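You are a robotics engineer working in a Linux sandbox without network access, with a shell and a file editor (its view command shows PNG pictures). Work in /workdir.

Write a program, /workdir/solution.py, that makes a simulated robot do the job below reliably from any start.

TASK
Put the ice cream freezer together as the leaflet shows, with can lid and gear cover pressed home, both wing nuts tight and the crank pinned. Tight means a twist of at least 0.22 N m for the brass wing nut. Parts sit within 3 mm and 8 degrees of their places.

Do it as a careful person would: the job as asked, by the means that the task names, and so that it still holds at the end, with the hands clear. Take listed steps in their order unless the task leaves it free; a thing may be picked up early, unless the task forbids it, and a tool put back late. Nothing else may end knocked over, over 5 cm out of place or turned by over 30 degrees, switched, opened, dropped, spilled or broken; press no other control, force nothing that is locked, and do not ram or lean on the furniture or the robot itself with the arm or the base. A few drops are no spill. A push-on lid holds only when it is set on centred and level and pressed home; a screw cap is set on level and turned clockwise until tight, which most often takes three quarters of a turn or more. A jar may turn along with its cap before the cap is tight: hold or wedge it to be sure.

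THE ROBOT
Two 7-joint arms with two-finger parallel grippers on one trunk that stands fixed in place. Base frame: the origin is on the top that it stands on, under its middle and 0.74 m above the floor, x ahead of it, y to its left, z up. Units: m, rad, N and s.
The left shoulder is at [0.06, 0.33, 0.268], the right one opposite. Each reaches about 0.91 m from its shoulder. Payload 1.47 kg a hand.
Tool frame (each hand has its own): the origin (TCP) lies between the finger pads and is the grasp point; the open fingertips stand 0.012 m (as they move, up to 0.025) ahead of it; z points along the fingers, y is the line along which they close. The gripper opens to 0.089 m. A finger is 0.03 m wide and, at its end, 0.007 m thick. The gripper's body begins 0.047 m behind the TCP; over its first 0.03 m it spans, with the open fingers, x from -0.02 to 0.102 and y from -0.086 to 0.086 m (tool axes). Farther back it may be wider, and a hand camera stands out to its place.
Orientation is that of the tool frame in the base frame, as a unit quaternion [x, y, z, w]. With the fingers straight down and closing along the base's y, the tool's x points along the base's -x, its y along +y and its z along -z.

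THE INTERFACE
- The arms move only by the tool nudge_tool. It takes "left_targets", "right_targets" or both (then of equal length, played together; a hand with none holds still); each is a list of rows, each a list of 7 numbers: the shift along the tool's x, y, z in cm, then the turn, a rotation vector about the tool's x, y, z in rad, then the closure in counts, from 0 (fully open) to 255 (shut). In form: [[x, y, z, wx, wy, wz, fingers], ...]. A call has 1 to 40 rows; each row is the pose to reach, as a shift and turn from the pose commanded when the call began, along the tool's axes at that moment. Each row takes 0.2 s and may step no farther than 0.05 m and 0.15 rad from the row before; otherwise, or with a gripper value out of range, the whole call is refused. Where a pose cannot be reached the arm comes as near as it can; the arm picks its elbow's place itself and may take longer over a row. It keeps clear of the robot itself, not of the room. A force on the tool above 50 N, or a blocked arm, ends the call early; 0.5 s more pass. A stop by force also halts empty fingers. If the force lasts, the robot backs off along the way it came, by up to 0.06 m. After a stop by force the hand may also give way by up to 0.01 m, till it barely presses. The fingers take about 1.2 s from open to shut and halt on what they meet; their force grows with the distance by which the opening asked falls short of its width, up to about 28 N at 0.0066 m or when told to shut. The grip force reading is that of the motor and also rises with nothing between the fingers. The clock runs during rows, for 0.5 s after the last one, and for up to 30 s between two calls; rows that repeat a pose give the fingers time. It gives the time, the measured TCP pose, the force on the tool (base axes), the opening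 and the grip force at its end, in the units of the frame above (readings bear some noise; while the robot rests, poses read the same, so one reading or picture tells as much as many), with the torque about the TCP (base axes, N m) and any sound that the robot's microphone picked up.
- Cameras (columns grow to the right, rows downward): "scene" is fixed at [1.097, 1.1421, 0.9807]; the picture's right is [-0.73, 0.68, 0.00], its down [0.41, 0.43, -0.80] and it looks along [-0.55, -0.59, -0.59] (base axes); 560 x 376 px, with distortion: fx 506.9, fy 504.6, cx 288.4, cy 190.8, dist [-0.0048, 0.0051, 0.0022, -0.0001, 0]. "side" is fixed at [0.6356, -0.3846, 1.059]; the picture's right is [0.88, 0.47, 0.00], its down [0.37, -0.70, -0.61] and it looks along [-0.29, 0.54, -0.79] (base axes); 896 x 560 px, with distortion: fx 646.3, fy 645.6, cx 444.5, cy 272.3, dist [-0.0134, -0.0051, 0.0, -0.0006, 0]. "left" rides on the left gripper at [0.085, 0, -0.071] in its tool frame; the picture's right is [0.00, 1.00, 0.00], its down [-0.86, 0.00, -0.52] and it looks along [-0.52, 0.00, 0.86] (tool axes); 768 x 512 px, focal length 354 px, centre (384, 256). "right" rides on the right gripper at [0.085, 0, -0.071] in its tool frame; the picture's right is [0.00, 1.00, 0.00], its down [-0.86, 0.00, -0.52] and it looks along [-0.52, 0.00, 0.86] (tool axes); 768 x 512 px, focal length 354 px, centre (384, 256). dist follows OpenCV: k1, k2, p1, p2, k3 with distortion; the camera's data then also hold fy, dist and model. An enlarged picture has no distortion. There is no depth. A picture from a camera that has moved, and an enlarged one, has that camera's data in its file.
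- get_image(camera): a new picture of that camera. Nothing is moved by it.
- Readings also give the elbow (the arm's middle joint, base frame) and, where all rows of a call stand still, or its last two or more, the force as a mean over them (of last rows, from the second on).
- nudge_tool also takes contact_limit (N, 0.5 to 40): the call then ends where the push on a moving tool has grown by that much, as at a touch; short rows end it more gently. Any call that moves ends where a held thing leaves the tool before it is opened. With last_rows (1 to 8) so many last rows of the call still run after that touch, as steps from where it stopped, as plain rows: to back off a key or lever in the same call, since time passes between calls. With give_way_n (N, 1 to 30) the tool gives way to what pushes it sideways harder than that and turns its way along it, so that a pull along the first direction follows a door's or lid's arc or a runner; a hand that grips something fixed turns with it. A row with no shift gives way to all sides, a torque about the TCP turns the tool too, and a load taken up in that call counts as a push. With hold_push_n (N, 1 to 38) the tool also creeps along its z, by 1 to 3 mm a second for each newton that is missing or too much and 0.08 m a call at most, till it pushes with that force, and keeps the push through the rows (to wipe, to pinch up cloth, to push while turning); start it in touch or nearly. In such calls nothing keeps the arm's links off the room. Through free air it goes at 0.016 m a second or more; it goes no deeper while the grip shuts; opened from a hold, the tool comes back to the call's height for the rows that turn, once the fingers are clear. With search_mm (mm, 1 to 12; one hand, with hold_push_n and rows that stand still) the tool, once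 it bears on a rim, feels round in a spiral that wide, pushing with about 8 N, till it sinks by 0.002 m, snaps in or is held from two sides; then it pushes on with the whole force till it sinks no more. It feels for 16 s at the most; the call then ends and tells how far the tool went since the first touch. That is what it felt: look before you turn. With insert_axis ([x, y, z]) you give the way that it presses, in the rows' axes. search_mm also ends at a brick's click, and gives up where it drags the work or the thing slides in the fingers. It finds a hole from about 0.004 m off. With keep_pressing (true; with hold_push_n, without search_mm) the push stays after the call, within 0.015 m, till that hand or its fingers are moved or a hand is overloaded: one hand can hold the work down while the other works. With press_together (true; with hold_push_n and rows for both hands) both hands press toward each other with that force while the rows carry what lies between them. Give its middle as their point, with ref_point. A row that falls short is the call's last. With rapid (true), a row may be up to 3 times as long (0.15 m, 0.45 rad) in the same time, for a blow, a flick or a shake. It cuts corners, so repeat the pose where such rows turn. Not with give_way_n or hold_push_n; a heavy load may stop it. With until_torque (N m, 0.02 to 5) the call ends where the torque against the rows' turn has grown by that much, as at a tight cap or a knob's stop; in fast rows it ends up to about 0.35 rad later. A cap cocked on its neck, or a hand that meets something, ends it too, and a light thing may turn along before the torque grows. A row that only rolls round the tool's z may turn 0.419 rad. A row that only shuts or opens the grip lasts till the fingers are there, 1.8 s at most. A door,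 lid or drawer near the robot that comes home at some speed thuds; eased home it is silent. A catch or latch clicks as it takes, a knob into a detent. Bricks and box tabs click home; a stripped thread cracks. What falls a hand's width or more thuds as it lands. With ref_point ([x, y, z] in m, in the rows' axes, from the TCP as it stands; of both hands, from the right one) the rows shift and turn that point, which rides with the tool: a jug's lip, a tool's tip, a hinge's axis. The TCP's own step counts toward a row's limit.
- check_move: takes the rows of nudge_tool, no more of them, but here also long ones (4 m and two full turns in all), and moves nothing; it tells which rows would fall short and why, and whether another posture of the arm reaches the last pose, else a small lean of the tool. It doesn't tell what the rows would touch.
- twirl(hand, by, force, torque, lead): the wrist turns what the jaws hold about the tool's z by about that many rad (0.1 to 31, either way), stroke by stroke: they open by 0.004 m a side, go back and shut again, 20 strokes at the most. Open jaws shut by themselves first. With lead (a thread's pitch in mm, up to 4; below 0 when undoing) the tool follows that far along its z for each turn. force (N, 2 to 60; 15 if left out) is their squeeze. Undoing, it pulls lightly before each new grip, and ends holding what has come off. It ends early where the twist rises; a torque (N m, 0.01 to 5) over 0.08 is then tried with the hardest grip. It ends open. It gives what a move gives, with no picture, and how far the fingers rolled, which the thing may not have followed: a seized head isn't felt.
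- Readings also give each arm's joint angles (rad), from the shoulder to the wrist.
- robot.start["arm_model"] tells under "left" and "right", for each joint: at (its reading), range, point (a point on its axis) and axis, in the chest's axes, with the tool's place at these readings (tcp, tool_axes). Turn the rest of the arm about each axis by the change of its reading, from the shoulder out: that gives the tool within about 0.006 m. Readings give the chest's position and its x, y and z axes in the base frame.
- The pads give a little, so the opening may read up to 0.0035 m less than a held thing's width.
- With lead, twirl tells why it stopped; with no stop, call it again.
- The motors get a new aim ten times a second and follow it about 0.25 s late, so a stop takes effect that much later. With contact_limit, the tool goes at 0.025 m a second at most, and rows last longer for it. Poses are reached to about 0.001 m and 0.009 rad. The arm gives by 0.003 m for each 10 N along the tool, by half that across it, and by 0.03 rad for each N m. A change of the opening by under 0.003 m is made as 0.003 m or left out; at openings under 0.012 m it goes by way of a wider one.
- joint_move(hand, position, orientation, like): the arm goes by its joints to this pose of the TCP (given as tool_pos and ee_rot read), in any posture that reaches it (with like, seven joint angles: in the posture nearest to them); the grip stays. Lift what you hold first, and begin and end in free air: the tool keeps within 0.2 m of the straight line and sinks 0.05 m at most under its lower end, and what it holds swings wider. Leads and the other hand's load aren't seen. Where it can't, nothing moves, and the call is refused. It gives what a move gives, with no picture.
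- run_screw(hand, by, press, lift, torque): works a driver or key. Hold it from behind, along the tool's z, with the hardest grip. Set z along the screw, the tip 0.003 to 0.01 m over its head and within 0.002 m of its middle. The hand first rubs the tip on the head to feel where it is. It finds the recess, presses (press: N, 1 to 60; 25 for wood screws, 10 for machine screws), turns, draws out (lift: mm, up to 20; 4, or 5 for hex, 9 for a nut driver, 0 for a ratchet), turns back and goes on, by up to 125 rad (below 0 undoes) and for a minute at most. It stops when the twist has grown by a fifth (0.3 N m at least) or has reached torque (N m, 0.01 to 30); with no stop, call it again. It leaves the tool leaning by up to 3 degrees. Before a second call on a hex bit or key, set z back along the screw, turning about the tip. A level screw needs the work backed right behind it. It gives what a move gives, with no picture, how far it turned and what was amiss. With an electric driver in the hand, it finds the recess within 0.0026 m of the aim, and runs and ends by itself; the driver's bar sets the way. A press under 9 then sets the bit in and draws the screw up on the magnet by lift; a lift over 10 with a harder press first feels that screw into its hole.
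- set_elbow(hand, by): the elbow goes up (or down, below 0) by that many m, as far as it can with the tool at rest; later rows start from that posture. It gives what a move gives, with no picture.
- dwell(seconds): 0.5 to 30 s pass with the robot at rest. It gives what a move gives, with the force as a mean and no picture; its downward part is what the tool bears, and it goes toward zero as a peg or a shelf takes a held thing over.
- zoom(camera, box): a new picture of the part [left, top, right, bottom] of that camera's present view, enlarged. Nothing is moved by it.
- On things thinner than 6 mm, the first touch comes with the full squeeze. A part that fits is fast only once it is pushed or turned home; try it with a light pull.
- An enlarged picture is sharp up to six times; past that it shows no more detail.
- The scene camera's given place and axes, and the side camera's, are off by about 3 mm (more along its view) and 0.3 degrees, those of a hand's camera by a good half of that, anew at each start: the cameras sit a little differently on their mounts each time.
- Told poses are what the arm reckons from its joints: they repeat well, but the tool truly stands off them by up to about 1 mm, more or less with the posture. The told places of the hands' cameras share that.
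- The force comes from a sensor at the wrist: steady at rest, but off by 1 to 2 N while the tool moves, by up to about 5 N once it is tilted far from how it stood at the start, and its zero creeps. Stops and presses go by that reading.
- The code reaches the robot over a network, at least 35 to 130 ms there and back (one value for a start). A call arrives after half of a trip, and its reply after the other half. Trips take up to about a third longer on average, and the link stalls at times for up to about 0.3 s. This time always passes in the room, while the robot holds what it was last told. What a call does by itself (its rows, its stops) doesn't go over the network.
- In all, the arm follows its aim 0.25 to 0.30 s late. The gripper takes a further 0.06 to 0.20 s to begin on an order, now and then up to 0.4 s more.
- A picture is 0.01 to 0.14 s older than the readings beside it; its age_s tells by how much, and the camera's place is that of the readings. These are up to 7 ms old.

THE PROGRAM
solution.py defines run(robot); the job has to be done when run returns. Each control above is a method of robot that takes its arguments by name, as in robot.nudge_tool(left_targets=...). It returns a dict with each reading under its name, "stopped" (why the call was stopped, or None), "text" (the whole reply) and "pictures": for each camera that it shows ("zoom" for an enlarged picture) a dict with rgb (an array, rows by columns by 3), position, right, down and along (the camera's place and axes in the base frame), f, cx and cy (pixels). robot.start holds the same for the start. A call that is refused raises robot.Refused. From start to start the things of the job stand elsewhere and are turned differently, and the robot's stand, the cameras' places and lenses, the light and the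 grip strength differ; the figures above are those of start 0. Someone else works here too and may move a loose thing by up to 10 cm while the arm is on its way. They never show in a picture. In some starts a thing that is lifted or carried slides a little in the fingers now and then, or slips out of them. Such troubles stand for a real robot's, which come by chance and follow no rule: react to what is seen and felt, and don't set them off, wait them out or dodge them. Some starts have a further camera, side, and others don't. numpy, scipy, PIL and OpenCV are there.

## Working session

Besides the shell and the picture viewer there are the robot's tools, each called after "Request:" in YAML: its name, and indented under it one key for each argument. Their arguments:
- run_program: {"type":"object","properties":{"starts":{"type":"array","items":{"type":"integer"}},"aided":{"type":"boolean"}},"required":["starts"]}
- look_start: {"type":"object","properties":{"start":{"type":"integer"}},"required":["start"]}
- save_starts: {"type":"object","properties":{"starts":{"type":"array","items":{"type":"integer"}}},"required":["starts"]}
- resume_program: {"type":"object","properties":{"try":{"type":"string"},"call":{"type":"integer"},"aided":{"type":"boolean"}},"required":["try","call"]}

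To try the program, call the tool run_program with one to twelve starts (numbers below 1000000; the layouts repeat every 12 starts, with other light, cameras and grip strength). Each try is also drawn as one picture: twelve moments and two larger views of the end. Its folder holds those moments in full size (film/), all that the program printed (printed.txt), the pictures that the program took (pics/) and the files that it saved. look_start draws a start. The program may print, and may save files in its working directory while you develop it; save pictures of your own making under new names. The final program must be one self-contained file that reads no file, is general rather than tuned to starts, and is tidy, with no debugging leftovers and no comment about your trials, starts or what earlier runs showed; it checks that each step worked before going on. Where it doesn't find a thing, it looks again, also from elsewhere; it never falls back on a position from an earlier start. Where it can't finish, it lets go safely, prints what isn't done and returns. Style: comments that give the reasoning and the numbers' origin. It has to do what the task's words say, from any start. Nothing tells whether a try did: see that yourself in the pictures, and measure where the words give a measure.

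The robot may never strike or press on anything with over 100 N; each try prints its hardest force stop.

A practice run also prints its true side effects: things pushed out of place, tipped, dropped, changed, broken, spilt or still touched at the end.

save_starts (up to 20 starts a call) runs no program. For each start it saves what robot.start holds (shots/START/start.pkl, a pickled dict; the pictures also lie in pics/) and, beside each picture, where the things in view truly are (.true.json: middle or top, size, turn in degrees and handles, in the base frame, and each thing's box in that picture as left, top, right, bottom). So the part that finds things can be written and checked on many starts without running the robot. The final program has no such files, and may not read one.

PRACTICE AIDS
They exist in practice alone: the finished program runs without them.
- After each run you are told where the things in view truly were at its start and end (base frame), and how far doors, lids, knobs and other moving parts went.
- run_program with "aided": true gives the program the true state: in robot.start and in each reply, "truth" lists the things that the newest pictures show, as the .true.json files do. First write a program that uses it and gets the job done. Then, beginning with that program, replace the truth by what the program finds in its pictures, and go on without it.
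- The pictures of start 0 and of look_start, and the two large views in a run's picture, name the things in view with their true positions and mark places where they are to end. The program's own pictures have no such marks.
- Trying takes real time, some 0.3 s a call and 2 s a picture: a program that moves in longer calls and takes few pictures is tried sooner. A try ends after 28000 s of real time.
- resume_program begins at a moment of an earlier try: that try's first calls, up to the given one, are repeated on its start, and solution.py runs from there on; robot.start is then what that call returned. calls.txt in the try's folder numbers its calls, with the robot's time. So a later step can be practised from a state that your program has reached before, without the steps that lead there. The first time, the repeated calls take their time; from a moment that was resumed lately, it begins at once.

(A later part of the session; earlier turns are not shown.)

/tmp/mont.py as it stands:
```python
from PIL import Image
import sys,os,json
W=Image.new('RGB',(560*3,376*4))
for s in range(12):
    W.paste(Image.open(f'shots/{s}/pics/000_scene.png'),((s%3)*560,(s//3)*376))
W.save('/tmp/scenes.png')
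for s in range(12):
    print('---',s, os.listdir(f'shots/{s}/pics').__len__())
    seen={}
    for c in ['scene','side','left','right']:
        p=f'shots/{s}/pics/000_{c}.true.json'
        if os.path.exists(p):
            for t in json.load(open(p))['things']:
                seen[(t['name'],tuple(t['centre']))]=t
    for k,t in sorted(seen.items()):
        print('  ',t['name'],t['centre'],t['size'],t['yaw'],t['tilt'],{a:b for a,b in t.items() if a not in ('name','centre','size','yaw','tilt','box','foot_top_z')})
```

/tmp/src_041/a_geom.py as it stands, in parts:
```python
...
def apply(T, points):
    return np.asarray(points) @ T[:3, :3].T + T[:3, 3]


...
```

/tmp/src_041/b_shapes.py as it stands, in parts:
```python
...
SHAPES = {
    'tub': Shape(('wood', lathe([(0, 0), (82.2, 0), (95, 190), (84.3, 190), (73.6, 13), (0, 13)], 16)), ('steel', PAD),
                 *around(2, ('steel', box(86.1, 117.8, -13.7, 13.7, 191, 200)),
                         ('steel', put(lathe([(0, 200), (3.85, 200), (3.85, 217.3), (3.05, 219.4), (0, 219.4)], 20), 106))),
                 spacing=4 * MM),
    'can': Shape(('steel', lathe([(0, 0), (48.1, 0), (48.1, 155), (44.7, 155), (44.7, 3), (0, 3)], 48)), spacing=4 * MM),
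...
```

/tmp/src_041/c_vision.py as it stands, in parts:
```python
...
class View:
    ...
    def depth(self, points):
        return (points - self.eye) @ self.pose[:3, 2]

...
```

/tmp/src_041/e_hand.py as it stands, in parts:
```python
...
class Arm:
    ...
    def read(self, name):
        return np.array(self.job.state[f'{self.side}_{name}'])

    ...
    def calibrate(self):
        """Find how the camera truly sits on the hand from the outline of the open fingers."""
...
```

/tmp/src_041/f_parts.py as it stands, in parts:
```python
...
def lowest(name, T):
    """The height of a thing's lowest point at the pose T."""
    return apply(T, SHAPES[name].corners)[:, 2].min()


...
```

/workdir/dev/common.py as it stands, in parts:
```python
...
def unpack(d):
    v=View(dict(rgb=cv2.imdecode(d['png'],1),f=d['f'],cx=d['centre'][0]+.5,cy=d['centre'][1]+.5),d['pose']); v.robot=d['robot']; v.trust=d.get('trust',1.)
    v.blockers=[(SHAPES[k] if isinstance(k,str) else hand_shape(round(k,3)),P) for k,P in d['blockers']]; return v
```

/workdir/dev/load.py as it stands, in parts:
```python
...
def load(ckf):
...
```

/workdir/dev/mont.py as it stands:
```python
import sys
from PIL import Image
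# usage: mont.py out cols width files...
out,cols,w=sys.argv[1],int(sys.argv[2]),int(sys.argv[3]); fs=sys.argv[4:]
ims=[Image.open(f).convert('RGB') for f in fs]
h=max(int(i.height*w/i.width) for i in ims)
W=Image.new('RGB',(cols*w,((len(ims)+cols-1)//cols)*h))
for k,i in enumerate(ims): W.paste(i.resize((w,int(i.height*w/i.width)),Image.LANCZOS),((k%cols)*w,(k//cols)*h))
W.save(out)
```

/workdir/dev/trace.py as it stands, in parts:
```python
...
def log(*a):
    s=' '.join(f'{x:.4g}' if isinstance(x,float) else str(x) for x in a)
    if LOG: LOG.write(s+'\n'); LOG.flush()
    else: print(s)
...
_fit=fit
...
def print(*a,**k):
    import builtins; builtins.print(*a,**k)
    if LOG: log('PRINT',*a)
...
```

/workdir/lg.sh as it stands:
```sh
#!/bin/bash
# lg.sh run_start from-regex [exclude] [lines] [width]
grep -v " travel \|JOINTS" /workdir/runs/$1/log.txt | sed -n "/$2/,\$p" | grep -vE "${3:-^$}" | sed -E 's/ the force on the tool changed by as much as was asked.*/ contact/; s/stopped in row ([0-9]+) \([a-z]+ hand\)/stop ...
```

View /tmp/m.png

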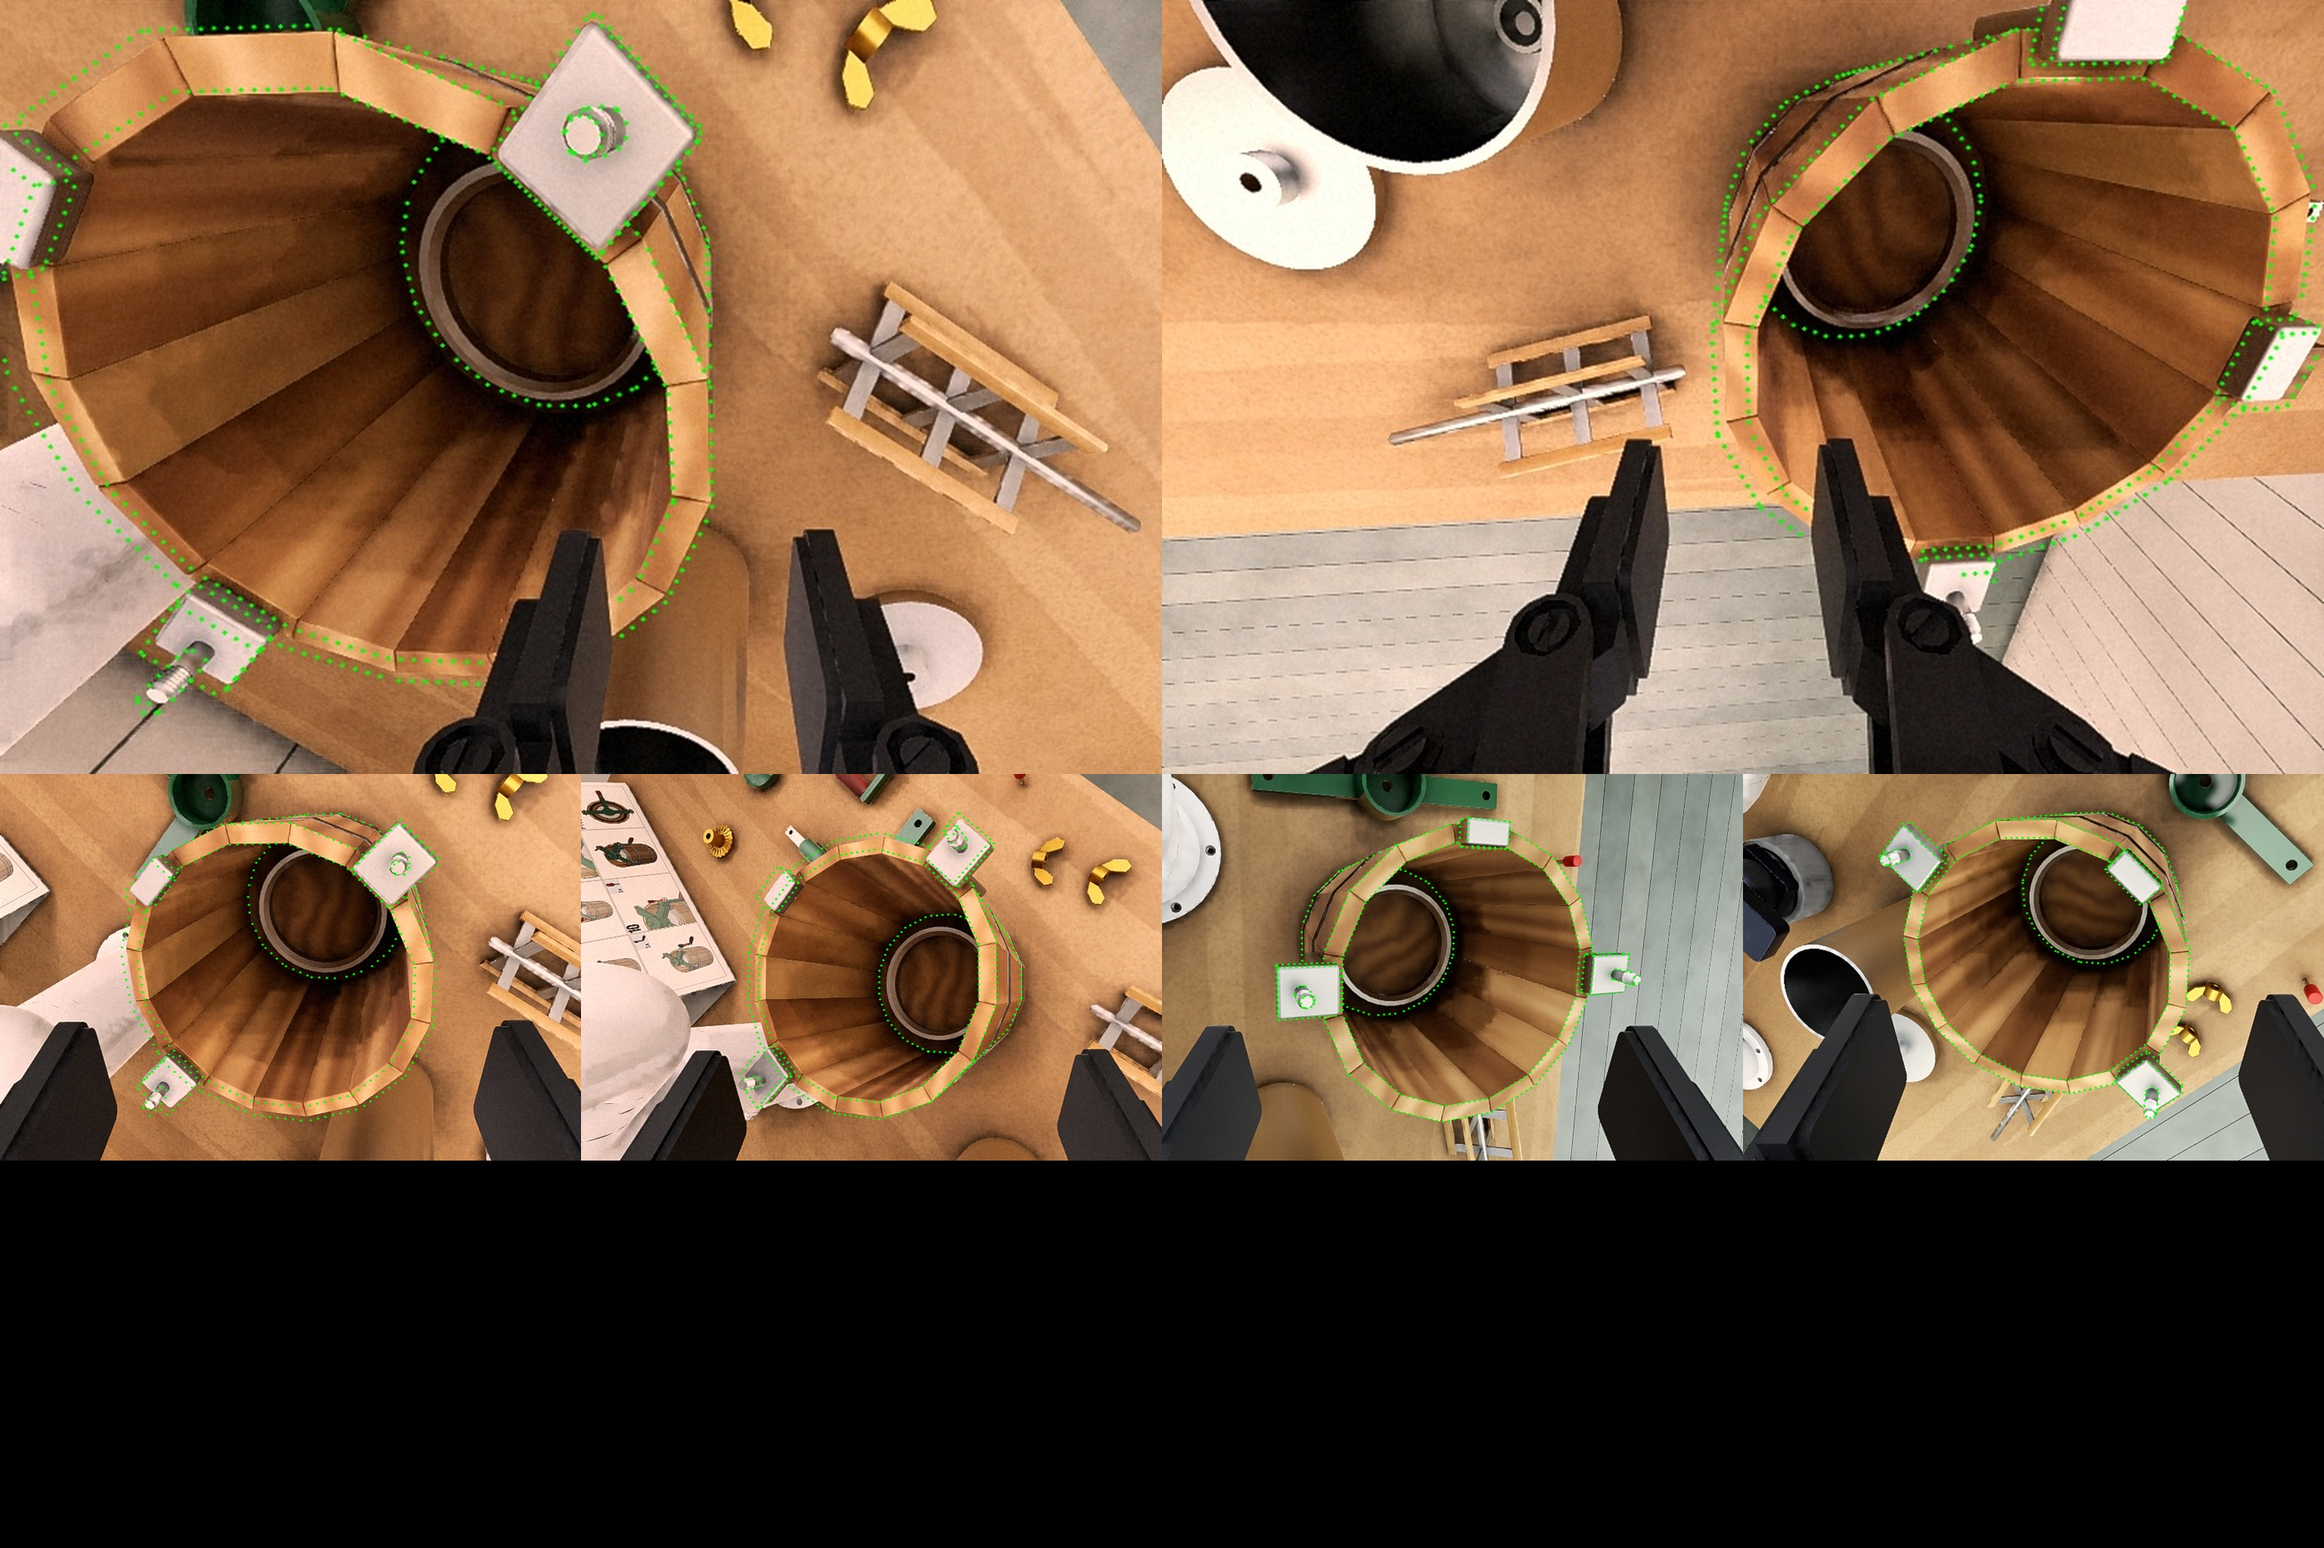

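```bash
cd /workdir && cat runs/041_start79/pics/000_right.json; echo; cat runs/041_start79/pics/000_left.json; echo; cat runs/041_start79/pics/021_right.json; echo; cat runs/041_start79/pics/003_zoom.json; echo; timeout 100 python3 - <<'E'
import json,glob
for d in sorted(glob.glob('runs/0[34]*_start*')):
    try:
        o=[]
        for s in('left','right'):
            j=json.load(open(f'{d}/pics/000_{s}.json')); o.append((round(j['f'],1),round(j['cx'],1),round(j['cy'],1),j.get('dist')))
        if any(x[3] or x[0]!=354.2 for x in o): print(d,o)
    except Exception as e: pass
E
```

```text
{"position": [0.2416, -0.3301, 0.4273], "right": [-0.0062, 1.0, -0.0067], "down": [0.8541, 0.0088, 0.5199], "along": [0.52, -0.0025, -0.8542], "f": 353.5, "cx": 384.0, "cy": 256.0, "age_s": 0.028}
{"position": [-0.0172, 0.7298, 0.4862], "right": [-0.0027, 1.0, -0.0002], "down": [0.8564, 0.0025, 0.5163], "along": [0.5163, 0.0013, -0.8564], "f": 353.5, "cx": 384.0, "cy": 256.0, "age_s": 0.02}
{"position": [0.4484, 0.1499, 0.5793], "right": [0.9925, 0.0109, -0.1219], "down": [0.0005, -0.9964, -0.0852], "along": [-0.1223, 0.0845, -0.9889], "f": 353.5, "cx": 384.0, "cy": 256.0, "age_s": 0.022}
{"position": [0.2416, -0.33, 0.4274], "right": [-0.0063, 1.0, -0.0066], "down": [0.8541, 0.0088, 0.52], "along": [0.5201, -0.0023, -0.8542], "f": 837.9, "cx": -16.6, "cy": -94.8, "age_s": 0.048}
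runs/030_start28 [(353.5, 384.0, 256.0, None), (353.5, 384.0, 256.0, None)]
runs/030_start29 [(353.5, 384.0, 256.0, None), (353.5, 384.0, 256.0, None)]
runs/030_start30 [(353.5, 384.0, 256.0, None), (353.5, 384.0, 256.0, None)]
runs/030_start31 [(353.5, 384.0, 256.0, None), (353.5, 384.0, 256.0, None)]
runs/030_start33 [(353.5, 384.0, 256.0, None), (353.5, 384.0, 256.0, None)]
runs/030_start34 [(353.5, 384.0, 256.0, None), (353.5, 384.0, 256.0, None)]
runs/030_start35 [(353.5, 384.0, 256.0, None), (353.5, 384.0, 256.0, None)]
runs/031_start36 [(353.5, 384.0, 256.0, None), (353.5, 384.0, 256.0, None)]
runs/031_start37 [(353.5, 384.0, 256.0, None), (353.5, 384.0, 256.0, None)]
runs/031_start40 [(353.5, 384.0, 256.0, None), (353.5, 384.0, 256.0, None)]
runs/031_start41 [(353.5, 384.0, 256.0, None), (353.5, 384.0, 256.0, None)]
runs/031_start42 [(353.5, 384.0, 256.0, None), (353.5, 384.0, 256.0, None)]
runs/031_start43 [(353.5, 384.0, 256.0, None), (353.5, 384.0, 256.0, None)]
runs/031_start44 [(353.5, 384.0, 256.0, None), (353.5, 384.0, 256.0, None)]
runs/031_start45 [(353.5, 384.0, 256.0, None), (353.5, 384.0, 256.0, None)]
runs/031_start46 [(353.5, 384.0, 256.0, None), (353.5, 384.0, 256.0, None)]
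runs/031_start47 [(353.5, 384.0, 256.0, None), (353.5, 384.0, 256.0, None)]
runs/034_start48 [(353.5, 384.0, 256.0, None), (353.5, 384.0, 256.0, None)]
runs/034_start49 [(353.5, 384.0, 256.0, None), (353.5, 384.0, 256.0, None)]
runs/034_start50 [(353.5, 384.0, 256.0, None), (353.5, 384.0, 256.0, None)]
runs/034_start51 [(353.5, 384.0, 256.0, None), (353.5, 384.0, 256.0, None)]
runs/034_start52 [(353.5, 384.0, 256.0, None), (353.5, 384.0, 256.0, None)]
runs/034_start53 [(353.5, 384.0, 256.0, None), (353.5, 384.0, 256.0, None)]
runs/034_start54 [(353.5, 384.0, 256.0, None), (353.5, 384.0, 256.0, None)]
runs/034_start55 [(353.5, 384.0, 256.0, None), (353.5, 384.0, 256.0, None)]
runs/034_start56 [(353.5, 384.0, 256.0, None), (353.5, 384.0, 256.0, None)]
runs/034_start57 [(353.5, 384.0, 256.0, None), (353.5, 384.0, 256.0, None)]
runs/036_start58 [(353.5, 384.0, 256.0, None), (353.5, 384.0, 256.0, None)]
runs/036_start59 [(353.5, 384.0, 256.0, None), (353.5, 384.0, 256.0, None)]
runs/036_start60 [(353.5, 384.0, 256.0, None), (353.5, 384.0, 256.0, None)]
runs/036_start61 [(353.5, 384.0, 256.0, None), (353.5, 384.0, 256.0, None)]
runs/036_start62 [(353.5, 384.0, 256.0, None), (353.5, 384.0, 256.0, None)]
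runs/036_start63 [(353.5, 384.0, 256.0, None), (353.5, 384.0, 256.0, None)]
runs/036_start64 [(353.5, 384.0, 256.0, None), (353.5, 384.0, 256.0, None)]
runs/036_start65 [(353.5, 384.0, 256.0, None), (353.5, 384.0, 256.0, None)]
runs/036_start66 [(353.5, 384.0, 256.0, None), (353.5, 384.0, 256.0, None)]
runs/036_start69 [(353.5, 384.0, 256.0, None), (353.5, 384.0, 256.0, None)]
runs/038_start0 [(353.5, 384.0, 256.0, None), (353.5, 384.0, 256.0, None)]
runs/039_start67 [(353.5, 384.0, 256.0, None), (353.5, 384.0, 256.0, None)]
runs/039_start68 [(353.5, 384.0, 256.0, None), (353.5, 384.0, 256.0, None)]
runs/039_start70 [(353.5, 384.0, 256.0, None), (353.5, 384.0, 256.0, None)]
runs/039_start71 [(353.5, 384.0, 256.0, None), (353.5, 384.0, 256.0, None)]
runs/039_start72 [(353.5, 384.0, 256.0, None), (353.5, 384.0, 256.0, None)]
runs/039_start73 [(353.5, 384.0, 256.0, None), (353.5, 384.0, 256.0, None)]
runs/039_start74 [(353.5, 384.0, 256.0, None), (353.5, 384.0, 256.0, None)]
runs/039_start75 [(353.5, 384.0, 256.0, None), (353.5, 384.0, 256.0, None)]
runs/039_start76 [(353.5, 384.0, 256.0, None), (353.5, 384.0, 256.0, None)]
runs/039_start77 [(353.5, 384.0, 256.0, None), (353.5, 384.0, 256.0, None)]
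runs/040_start68 [(353.5, 384.0, 256.0, None), (353.5, 384.0, 256.0, None)]
runs/041_start78 [(353.5, 384.0, 256.0, None), (353.5, 384.0, 256.0, None)]
runs/041_start79 [(353.5, 384.0, 256.0, None), (353.5, 384.0, 256.0, None)]
runs/041_start80 [(353.5, 384.0, 256.0, None), (353.5, 384.0, 256.0, None)]
runs/041_start81 [(353.5, 384.0, 256.0, None), (353.5, 384.0, 256.0, None)]
runs/041_start82 [(353.5, 384.0, 256.0, None), (353.5, 384.0, 256.0, None)]
runs/041_start83 [(353.5, 384.0, 256.0, None), (353.5, 384.0, 256.0, None)]
runs/041_start84 [(353.5, 384.0, 256.0, None), (353.5, 384.0, 256.0, None)]
runs/041_start85 [(353.5, 384.0, 256.0, None), (353.5, 384.0, 256.0, None)]
runs/041_start86 [(353.5, 384.0, 256.0, None), (353.5, 384.0, 256.0, None)]
runs/041_start87 [(353.5, 384.0, 256.0, None), (353.5, 384.0, 256.0, None)]
```

```bash
cd /workdir && cat dev/load.py; cat > /tmp/t79.py <<'E'
exec(open('/workdir/dev/load.py').read())
import glob
for f in sorted(glob.glob('/workdir/runs/041_start79/f0[0-4]*.pkl')):
    d=pickle.load(open(f,'rb'))
    if d['name']=='fingers' or d['who'] in('rate',): continue
    vs=[unpack(v) for v in d['views']]
    sh=SHAPES[d['name']]
    T,q=_fit(sh,d['T'],vs,(.003,.003,.006,.01,.01,.03))
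    say(f[-8:],d['name'],d['who'],'eye',[(v.eye*1e3).round() for v in vs[:1]],'dist %.0f'%(1e3*vs[0].depth(apply(T,sh.middle))),d['q'].round(2),'->',q.round(2),(apply(T,sh.middle)*1e3).round(1),'dz %.1f'%((T[2,3]-d['T'][2,3])*1e3))
E
timeout 250 python3 /tmp/t79.py
```

```text
import sys; sys.argv=['x']; exec(open('/workdir/dev/mc.py').read())
import base64,zlib
def load(ckf):
    ck=pickle.load(open(f'/workdir/runs/{ckf}.pkl','rb'))
    for pic in ck['start']['pictures'].values(): pic['rgb']=pic['rgb'].shape
    r=Fake(0); job=restore(r,base64.b64encode(zlib.compress(pickle.dumps(ck)))); r.st=dict(ck['state']); r.st['pictures']={}
    r.ch={a.side:a.chain for a in job.arms}
    for a in job.arms: r.set(a.side,np.array(ck['state'][a.side+'_joint angles']))
    job.state=r.st
    for a in job.arms: a.aim=a.pose; r.aim[a.side]=a.pose
    return job
f003.pkl tub locate eye [array([403., 234., 336.])] dist 247 [0.26] -> [0.62] [270.6 249.6 105.1] dz -5.0
f004.pkl tub examine eye [array([416., 273., 434.])] dist 361 [0.3  0.27] -> [0.67 0.56] [271.  249.2 104.3] dz -6.0
f005.pkl tub examine eye [array([410., 301., 434.])] dist 362 [0.28 0.2 ] -> [0.39 0.62] [271.6 249.4 103.9] dz -6.0
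f006.pkl tub examine eye [array([408., 306., 435.])] dist 361 [0.24 0.28] -> [0.36 0.63] [271.6 249.3 104.7] dz -5.0
f007.pkl tub examine eye [array([135., 307., 434.])] dist 356 [0.66 0.52] -> [0.65 0.54] [269.9 250.4 109.6] dz -0.0
f008.pkl tub locate eye [array([185., 152., 336.])] dist 247 [0.2] -> [0.72] [270.  249.9 104.8] dz -5.1
f009.pkl tub examine eye [array([416., 242., 433.])] dist 359 [0.27 0.28] -> [0.63 0.7 ] [272.2 249.3 104.7] dz -5.3
f010.pkl tub examine eye [array([403., 316., 433.])] dist 360 [0.29 0.26] -> [0.49 0.65] [271.9 250.2 105. ] dz -4.6
f011.pkl tub examine eye [array([419., 258., 434.])] dist 362 [0.25 0.22] -> [0.31 0.63] [271.5 248.7 102.8] dz -6.8
f012.pkl tub examine eye [array([236., 392., 435.])] dist 356 [0.6  0.67] -> [0.59 0.69] [270.  250.2 109.8] dz -0.0
f013.pkl tub locate eye [array([228., 125., 336.])] dist 247 [0.27] -> [0.68] [270.  249.7 105.4] dz -4.4
f014.pkl tub examine eye [array([415., 267., 434.])] dist 359 [0.31 0.22] -> [0.26 0.67] [270.8 250.9 105.3] dz -4.6
f015.pkl tub examine eye [array([408., 200., 433.])] dist 359 [0.26 0.3 ] -> [0.59 0.57] [271.9 250.7 105. ] dz -5.0
f016.pkl tub examine eye [array([419., 256., 434.])] dist 363 [0.28 0.25] -> [0.55 0.64] [271.  248.5 103.1] dz -6.7
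f017.pkl tub examine eye [array([260., 394., 435.])] dist 356 [0.61 0.61] -> [0.6  0.61] [270.  250.1 109.4] dz -0.1
f018.pkl can locate eye [array([250., 117., 298.])] dist 237 [0.47] -> [0.82] [165.4  64.   74.2] dz -2.7
f019.pkl can locate eye [array([250., 117., 298.])] dist 237 [0.86] -> [0.86] [165.1  64.   74.2] dz -0.0
f020.pkl can locate eye [array([248., 116., 260.])] dist 212 [0.07] -> [0.09] [180.6  54.3  65.1] dz -8.8
f021.pkl can locate eye [array([248., 116., 260.])] dist 204 [0.14] -> [0.14] [169.4  51.8  78.8] dz 0.8
f022.pkl can examine eye [array([278., -34., 332.])] dist 282 [0.37 0.28] -> [0.28 0.78] [238.1  73.1  74.3] dz -2.4
f023.pkl can examine eye [array([278., -34., 332.])] dist 281 [0.27 0.79] -> [0.28 0.79] [238.   73.1  74.4] dz 0.0
f024.pkl can examine eye [array([278., -34., 332.])] dist 282 [0.41 0.26] -> [0.28 0.79] [238.1  73.1  74.3] dz -2.0
f025.pkl can examine eye [array([278., -34., 332.])] dist 282 [0.28 0.79] -> [0.29 0.79] [238.1  73.1  74.3] dz -0.0
f026.pkl can locate eye [array([186.,  -7., 296.])] dist 234 [0.91] -> [0.89] [237.9  73.2  74.1] dz -0.1
f027.pkl can locate eye [array([185.,  -8., 261.])] dist 203 [0.87] -> [0.89] [237.5  73.   74.3] dz 0.1
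f032.pkl tub sight eye [array([178., 207., 457.])] dist 356 [0.69 0.58 0.05] -> [0.65 0.57 0.25] [272.4 251.1 104.4] dz -1.1
f035.pkl can locate eye [array([222., 167., 318.])] dist 233 [0.82] -> [0.85] [271.  248.8  97.3] dz -0.0
f036.pkl dasher locate eye [array([401., -60., 208.])] dist 185 [0.37] -> [0.72] [375.1  31.4  27.3] dz -4.3
f037.pkl dasher locate eye [array([401., -60., 208.])] dist 185 [0.7] -> [0.69] [375.1  31.5  27.2] dz -0.2
f038.pkl dasher locate eye [array([393., -43., 175.])] dist 151 [0.73] -> [0.72] [374.9  31.3  27.2] dz -0.1
f043.pkl can sight eye [array([147., 125., 490.])] dist 355 [0.13 1.  ] -> [0.11 0.99] [271.7 248.7  96.4] dz -0.9
f046.pkl dasher locate eye [array([148., 124., 222.])] dist 179 [0.33] -> [0.47] [270.  248.6 126. ] dz 0.1
f047.pkl dasher locate eye [array([148., 124., 222.])] dist 180 [0.43] -> [0.43] [271.6 248.  125.6] dz -0.2
f048.pkl lid locate eye [array([ 278., -157.,  181.])] dist 187 [0.84] -> [0.83] [233.8 -83.4  13.8] dz -0.1
f049.pkl lid locate eye [array([ 276., -155.,  145.])] dist 155 [0.83] -> [0.82] [233.9 -83.6  13.7] dz -0.0
```

```bash
cd /workdir && ./lg.sh 041_start79 "INSTALL can" "detect" 120 150 | grep -E "fit#|PLAN|INSTALL|RESULT|SHORT|close_in|fetch" | head -70; timeout 60 python3 dev/mont.py /tmp/m.png 1 1400 runs/041_start79/f001_fingers.jpg runs/041_start79/f002_fingers.jpg
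```

```text
#### INSTALL can
PLAN can cost 1.9 right grip 1 stop False 3.7s
 fit#18 locate can n=1 q=[0.47] d= [0.84 -1.43 -0.8] r= [-0.15 -0.87 -0.]
 fit#19 locate can n=1 q=[0.86] d= [-1.79 -1.58 -3.54] r= [-0.2 -0.13 0.]
155 t=248.7 close_in r [204.9 41.9 189.] F [-0.5 0.7 0.2] Mz -0.01 w=26.0 
 fit#20 locate can n=1 q=[0.07] d= [11.88 -4.89 -0.25] r= [0.17 0.45 -0.]
 fit#21 locate can n=1 q=[0.14] d= [1.02 -9.03 3.81] r= [16.44 -27.83 0.]
 fit#22 examine can n=2 q=[0.37 0.28] d= [-1.09 -1.73 -1.] r= [0.28 -0.22 0.]
 fit#23 examine can n=2 q=[0.27 0.79] d= [-0.97 -0.94 -3.4] r= [-0.17 -0.18 0.]
 fit#24 examine can n=2 q=[0.41 0.26] d= [-0.09 0.15 -1.38] r= [-0. 0.03 0.]
 fit#25 examine can n=2 q=[0.28 0.79] d= [0.06 0.89 -3.35] r= [-0.42 0.13 0.]
PLAN can cost 1.3 right grip 0 stop False 3.4s
 fit#26 locate can n=1 q=[0.91] d= [-0.11 0.16 -0.19] r= [0.04 -0.21 0.]
173 t=273.1 close_in r [259.9 34. 188.8] F [-0.4 0.6 0.6] Mz -0.02 w=25.5 
 fit#27 locate can n=1 q=[0.87] d= [-0.47 -0.25 0.13] r= [-0.03 0.1 0.]
176 t=276.8 close_in r [259.9 34. 153.8] F [-0.5 0. 0.6] Mz -0.01 w=25.5 cl6 
 fit#28 rate can n=1 q=[0.79] d= [-0.01 0.11 0.11] r= [-0.11 0.04 0.18]
 fit#29 rate can n=1 q=[0.78] d= [-0.05 0.1 0.16] r= [-0.13 0.05 0.13]
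 fit#30 rate can n=1 q=[0.92] d= [-0.06 0.02 0.01] r= [-0.16 0.1 -0.08]
 fit#31 rate can n=1 q=[0.92] d= [-0.05 0.02 0.02] r= [-0.16 0.1 -0.07]
 fit#32 sight tub n=3 q=[0.69 0.58 0.05] d= [1.78 0.7 -3.98] r= [-0.08 0.24 0.28]
 fit#33 rate can n=1 q=[0.91] d= [0.03 -0.01 -0.01] r= [-0.03 -0.04 0.07]
 fit#34 rate can n=1 q=[0.94] d= [-0.01 0.02 -0.01] r= [-0.03 -0.04 -0.02]
SHORT can 0.3695 lean [0. 0. 0.]
 fit#35 locate can n=1 q=[0.82] d= [-0.25 -0.37 -0.35] r= [-0.04 -0.16 -0.]
RESULT can in tub [-0.3 -0.6 24.] [0.1 -0.1 -0.1] t=322 wall 482 cpu 81 mem 385
#### INSTALL dasher
PLAN dasher cost 2.0 right grip 2 stop False 3.7s
 fit#36 locate dasher n=1 q=[0.37] d= [-3.17 -5.08 -0.29] r= [-0.32 0.05 0.66]
 fit#37 locate dasher n=1 q=[0.7] d= [-4.04 -2.37 -4.38] r= [-0.36 -0.19 0.22]
206 t=334.7 close_in r [399.3 -73.6 68.2] F [-0.8 0.5 0.] Mz -0.07 w=28.8 
 fit#38 locate dasher n=1 q=[0.73] d= [-0.2 -0.08 -0.01] r= [0.01 0.04 -0.06]
209 t=338.4 close_in r [394.9 -53.7 38.4] F [-0.3 0.4 0.3] Mz -0.04 w=28.8 cl6 
 fit#39 rate dasher n=1 q=[0.68] d= [-0.05 0.45 0.13] r= [-0.01 0.04 -0.05]
 fit#40 rate dasher n=1 q=[0.71] d= [0.07 0.49 0.59] r= [0.06 -0.09 -0.01]
 fit#41 rate dasher n=1 q=[0.65] d= [-0.17 0.03 0.1] r= [0.08 0.11 -0.14]
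 fit#42 rate dasher n=1 q=[0.66] d= [-0.31 0.2 0.13] r= [-0.02 -0.05 -0.05]
 fit#43 sight can n=2 q=[0.13 1.] d= [0.63 -0.86 -0.09] r= [0.03 -0.02 0.]
 fit#44 rate dasher n=1 q=[0.62] d= [-0.04 0.14 -0.01] r= [-0.07 -0.2 0.06]
 fit#45 rate dasher n=1 q=[0.65] d= [-0.07 0.14 -0.03] r= [-0.07 -0.22 0.05]
SHORT dasher -0.8966 lean [0. 0. 0.]
 fit#46 locate dasher n=1 q=[0.33] d= [-1.23 0.45 -0.03] r= [-0.05 -0.03 0.18]
 fit#47 locate dasher n=1 q=[0.43] d= [0.24 -0.36 -0.14] r= [-0.44 -2.26 -0.17]
RESULT dasher in can [-1.9 1. 3.1] [0.2 0.1 90.1] t=393 wall 568 cpu 88 mem 385
#### INSTALL lid
PLAN lid cost 4.1 left grip 0 stop False 1.6s
 fit#48 locate lid n=1 q=[0.84] d= [-1.31 4.25 -0.37] r= [0.38 0.25 -0.]
244 t=408.0 close_in l [233.5 -83.7 73.7] F [0.2 -0.1 0.] Mz 0. w=44.9 
 fit#49 locate lid n=1 q=[0.83] d= [0.15 -0.14 -0.54] r= [0.07 0.01 -0.]
247 t=411.6 close_in l [234.2 -84. 39.] F [0.5 -0.1 0.1] Mz 0. w=44.9 cl6 
 fit#50 rate lid n=1 q=[0.85] d= [-0.08 0.11 0.17] r= [-0. 0. 0.18]
 fit#51 rate lid n=1 q=[0.84] d= [-0.08 0.11 0.16] r= [-0.01 0.01 0.19]
 fit#52 rate lid n=1 q=[0.9] d= [0.01 0.01 0.01] r= [-0.01 -0. -0.04]
 fit#53 rate lid n=1 q=[0.91] d= [-0. 0.02 0.03] r= [-0.02 0.02 -0.11]
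 fit#54 sight can n=4 q=[0.8 1. 0.4 0.58] d= [-1.04 2.5 4.45] r= [0.1 0.06 0.]
 fit#55 line_up dasher n=4 q=[0.61 0.59 0.45 0.55] d= [1.58 -0.42 0.36] r= [0.02 0.1 -0.53]
 fit#56 rate lid n=1 q=[0.91] d= [-0.02 0.02 0.03] r= [-0.02 0.04 -0.08]
 fit#57 rate lid n=1 q=[0.9] d= [-0.02 0.02 0.03] r= [-0.01 0.03 -0.07]
SHORT lid 1.274 lean [0.7 0.6 0.]
 fit#58 locate lid n=1 q=[0.83] d= [-3.4 0.94 2.22] r= [0.29 0.38 -0.]
RESULT lid in can [-0.6 -0.3 146.] [0.2 -0. 30.1] t=463 wall 674 cpu 94 mem 385
#### INSTALL frame
PLAN frame cost 10.9 left grip 0 stop False 0.5s
 fit#59 locate frame n=1 q=[0.69] d= [-1.28 1.49 0.32] r= [-0.12 0.09 -0.14]
285 t=471.8 close_in l [265.7 443.5 73.2] F [0.1 -0.2 0.2] Mz 0.01 w=29.9 
 fit#60 locate frame n=1 q=[0.67] d= [-0.34 -0.06 0.25] r= [-0.11 0.08 -0.05]
288 t=475.4 close_in l [265.7 443.3 38.5] F [0.3 -0.2 0.2] Mz 0. w=29.9 cl6 
 fit#61 rate frame n=1 q=[0.75] d= [-0.21 -0.27 -0.08] r= [0.03 -0.5 -0.12]
 fit#62 rate frame n=1 q=[0.76] d= [-0.14 -0.19 -0.23] r= [0.01 -0.6 -0.15]
 fit#63 rate frame n=1 q=[0.77] d= [-0.14 -0.12 0.09] r= [0.07 0.12 -0.04]
```

View /tmp/m.png

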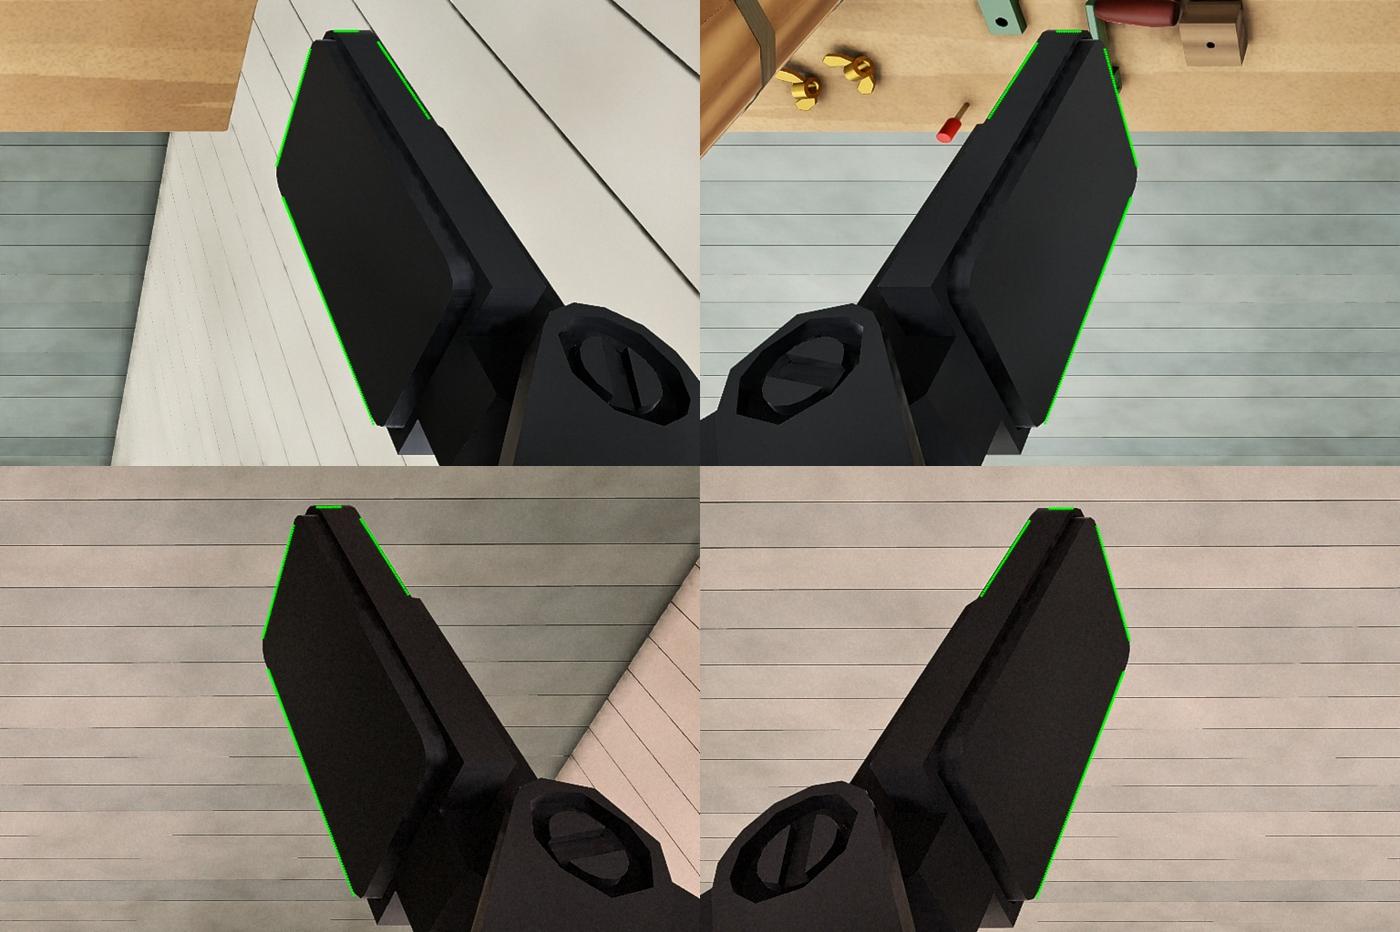

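```bash
cd /workdir && cat > /tmp/tz.py <<'E'
exec(open('/workdir/dev/load.py').read())
import glob,re,os
for run in sorted(glob.glob('/workdir/runs/041_start*')+glob.glob('/workdir/runs/039_start*')+glob.glob('/workdir/runs/036_start*')):
    side='r'; out={'l':[], 'r':[]}; seen=set(); cal=[]
    for l in open(run+'/log.txt'):
        m=re.match(r'\d+ t=\S+ \S+ ([lr]) ',l)
        if m: side=m.group(1)
        m=re.match(r'\s+fit#\d+ calibrate.*d= \[(.*?)\]',l)
        if m: cal.append(m.group(1).split()[2])
        m=re.match(r'\s+fit#(\d+) locate (\w+)',l)
        if m and m.group(2) in('tub','can','lid','frame','dasher','cover') and (m.group(2),side) not in seen:
            f=f'{run}/f{int(m.group(1)):03d}.pkl'
            if not os.path.exists(f): continue
            d=pickle.load(open(f,'rb')); name=d['name']
            if abs(lowest(name,d['guess']))>.001: continue
            vs=[unpack(v) for v in d['views']]
            T,q=_fit(SHAPES[name],d['T'],vs,(.003,.003,.004,.005,.005,.03))
            if q.max()>.5:
                seen.add((name,side)); out[side].append('%s %.1f'%(name[:3],(apply(T,SHAPES[name].middle)[2]-apply(d['guess'],SHAPES[name].middle)[2])*1e3))
    say(run[-11:],'cal',cal,'R',', '.join(out['r']),'| L',', '.join(out['l']))
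E
timeout 500 python3 /tmp/tz.py
```

```text
036_start58 cal ['3.97', '0.8'] R tub 0.2 | L can 0.5, das 0.1, lid 0.5, fra 0.1, cov -0.0
036_start59 cal ['-1.95', '-3.82'] R tub 0.5 | L can 0.0, das 0.3, lid 0.3, fra 0.0, cov 0.2
036_start60 cal ['0.41', '2.5'] R tub 0.4, lid 0.4 | L can 0.6, das 0.7, fra 0.5, cov 0.9
036_start61 cal ['0.38', '-0.66'] R tub 0.3, lid -0.1 | L can 0.4, das -0.0, lid 0.3, fra 0.2, cov 0.5
036_start62 cal ['2.64', '3.41'] R tub -0.5 | L can 0.4, das 0.5, lid 0.2, fra -0.1, cov 0.4
036_start63 cal ['-1.2', '-2.15'] R tub 0.1 | L can 0.2, das -0.2, lid 0.4, fra 0.0, cov 0.3
036_start64 cal ['-4.01', '0.4'] R tub 0.5, can 0.9 | L das 0.2, lid 0.3, fra 0.1, cov 0.2
036_start65 cal ['-1.57', '0.16'] R tub -0.3, can 0.2 | L das 0.1, lid 0.5, fra -0.4, cov 0.1
036_start66 cal ['-0.61', '-1.82'] R tub 0.2, can 0.8, das 0.3 | L lid 0.2, fra 1.0
036_start69 cal ['-1.76', '-1.65'] R can -0.3, das -0.7, lid -0.1 | L fra 0.3, cov -0.0
039_start67 cal ['0.65', '-0.64'] R tub 0.6, can 0.3, das -0.5 | L lid 0.2, fra 0.0, cov -0.4
039_start68 cal ['2.8', '-2.19'] R tub -0.2, can 0.2, das -0.2 | L lid 0.2, fra 0.2, cov 0.2
039_start70 cal ['-0.06', '-3.5'] R tub -0.3, can 0.9 | L das -0.5, lid 0.1, fra 0.3, cov -0.0
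039_start71 cal ['2.1', '0.5'] R tub -0.4 | L can 0.6, das 0.3, lid 1.0, fra 0.5, cov 0.8
039_start72 cal ['4.16', '-0.28'] R tub -0.2, lid 0.4 | L can 0.1, das -0.5, fra 0.3, cov -0.1
039_start73 cal ['0.96', '-1.'] R tub -0.1, can 0.0, lid -0.2 | L das -0.1, fra 0.4, cov -0.0
039_start74 cal ['4.16', '3.86'] R tub 0.3 | L can 0.1, das -0.5, lid 0.1, fra 0.6, cov 0.4
039_start75 cal ['-3.92', '1.55'] R tub -0.4 | L can -0.3, das -0.7, lid 0.1, fra -0.0, cov -0.3
039_start76 cal ['0.88', '6.32'] R tub 1.4, can 1.5 | L das 0.3, lid -0.0, fra 0.6, cov 0.7
039_start77 cal ['0.92', '-1.27'] R tub 0.1 | L can 0.8, das 0.7, lid 0.8, fra 0.7, cov 0.3
041_start78 cal ['1.55', '3.29'] R can 0.3, das -0.6 | L das -0.5, lid -0.1, fra 0.1, cov -0.5
041_start79 cal ['-0.47', '0.95'] R tub -6.0, can -3.5, das -4.4 | L lid -0.5, fra 0.4
041_start80 cal ['2.87', '-2.86'] R tub -0.1, can 0.1, das 0.6 | L lid -0.0, fra 0.2, cov -0.2
041_start81 cal ['3.01', '0.37'] R can 0.4, das 0.9 | L das 0.0, lid 0.3, fra 0.8, cov 0.5
041_start82 cal ['-0.82', '3.13'] R tub 0.2, lid 0.2 | L can 0.5, das -0.3, fra -0.0, cov 0.0
041_start83 cal ['2.95', '-1.83'] R tub 1.0 | L can 1.3, das 0.6, lid 1.2, fra 1.2
041_start84 cal ['0.44', '1.58'] R tub 0.4 | L can 0.4, das 0.3, lid 0.3, fra 0.6, cov 0.4
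041_start85 cal ['-1.34', '4.04'] R tub 0.7, can -0.2, lid 0.3 | L das -0.6, fra 0.5, cov 0.4
041_start86 cal ['0.34', '1.37'] R tub 0.4 | L can 0.7, das 0.1, lid 0.5, fra 0.3, cov 0.4
041_start87 cal ['-1.47', '-1.36'] R tub 0.1 | L can 0.3, das 0.1, lid 0.0, fra 0.6, cov 0.3
```

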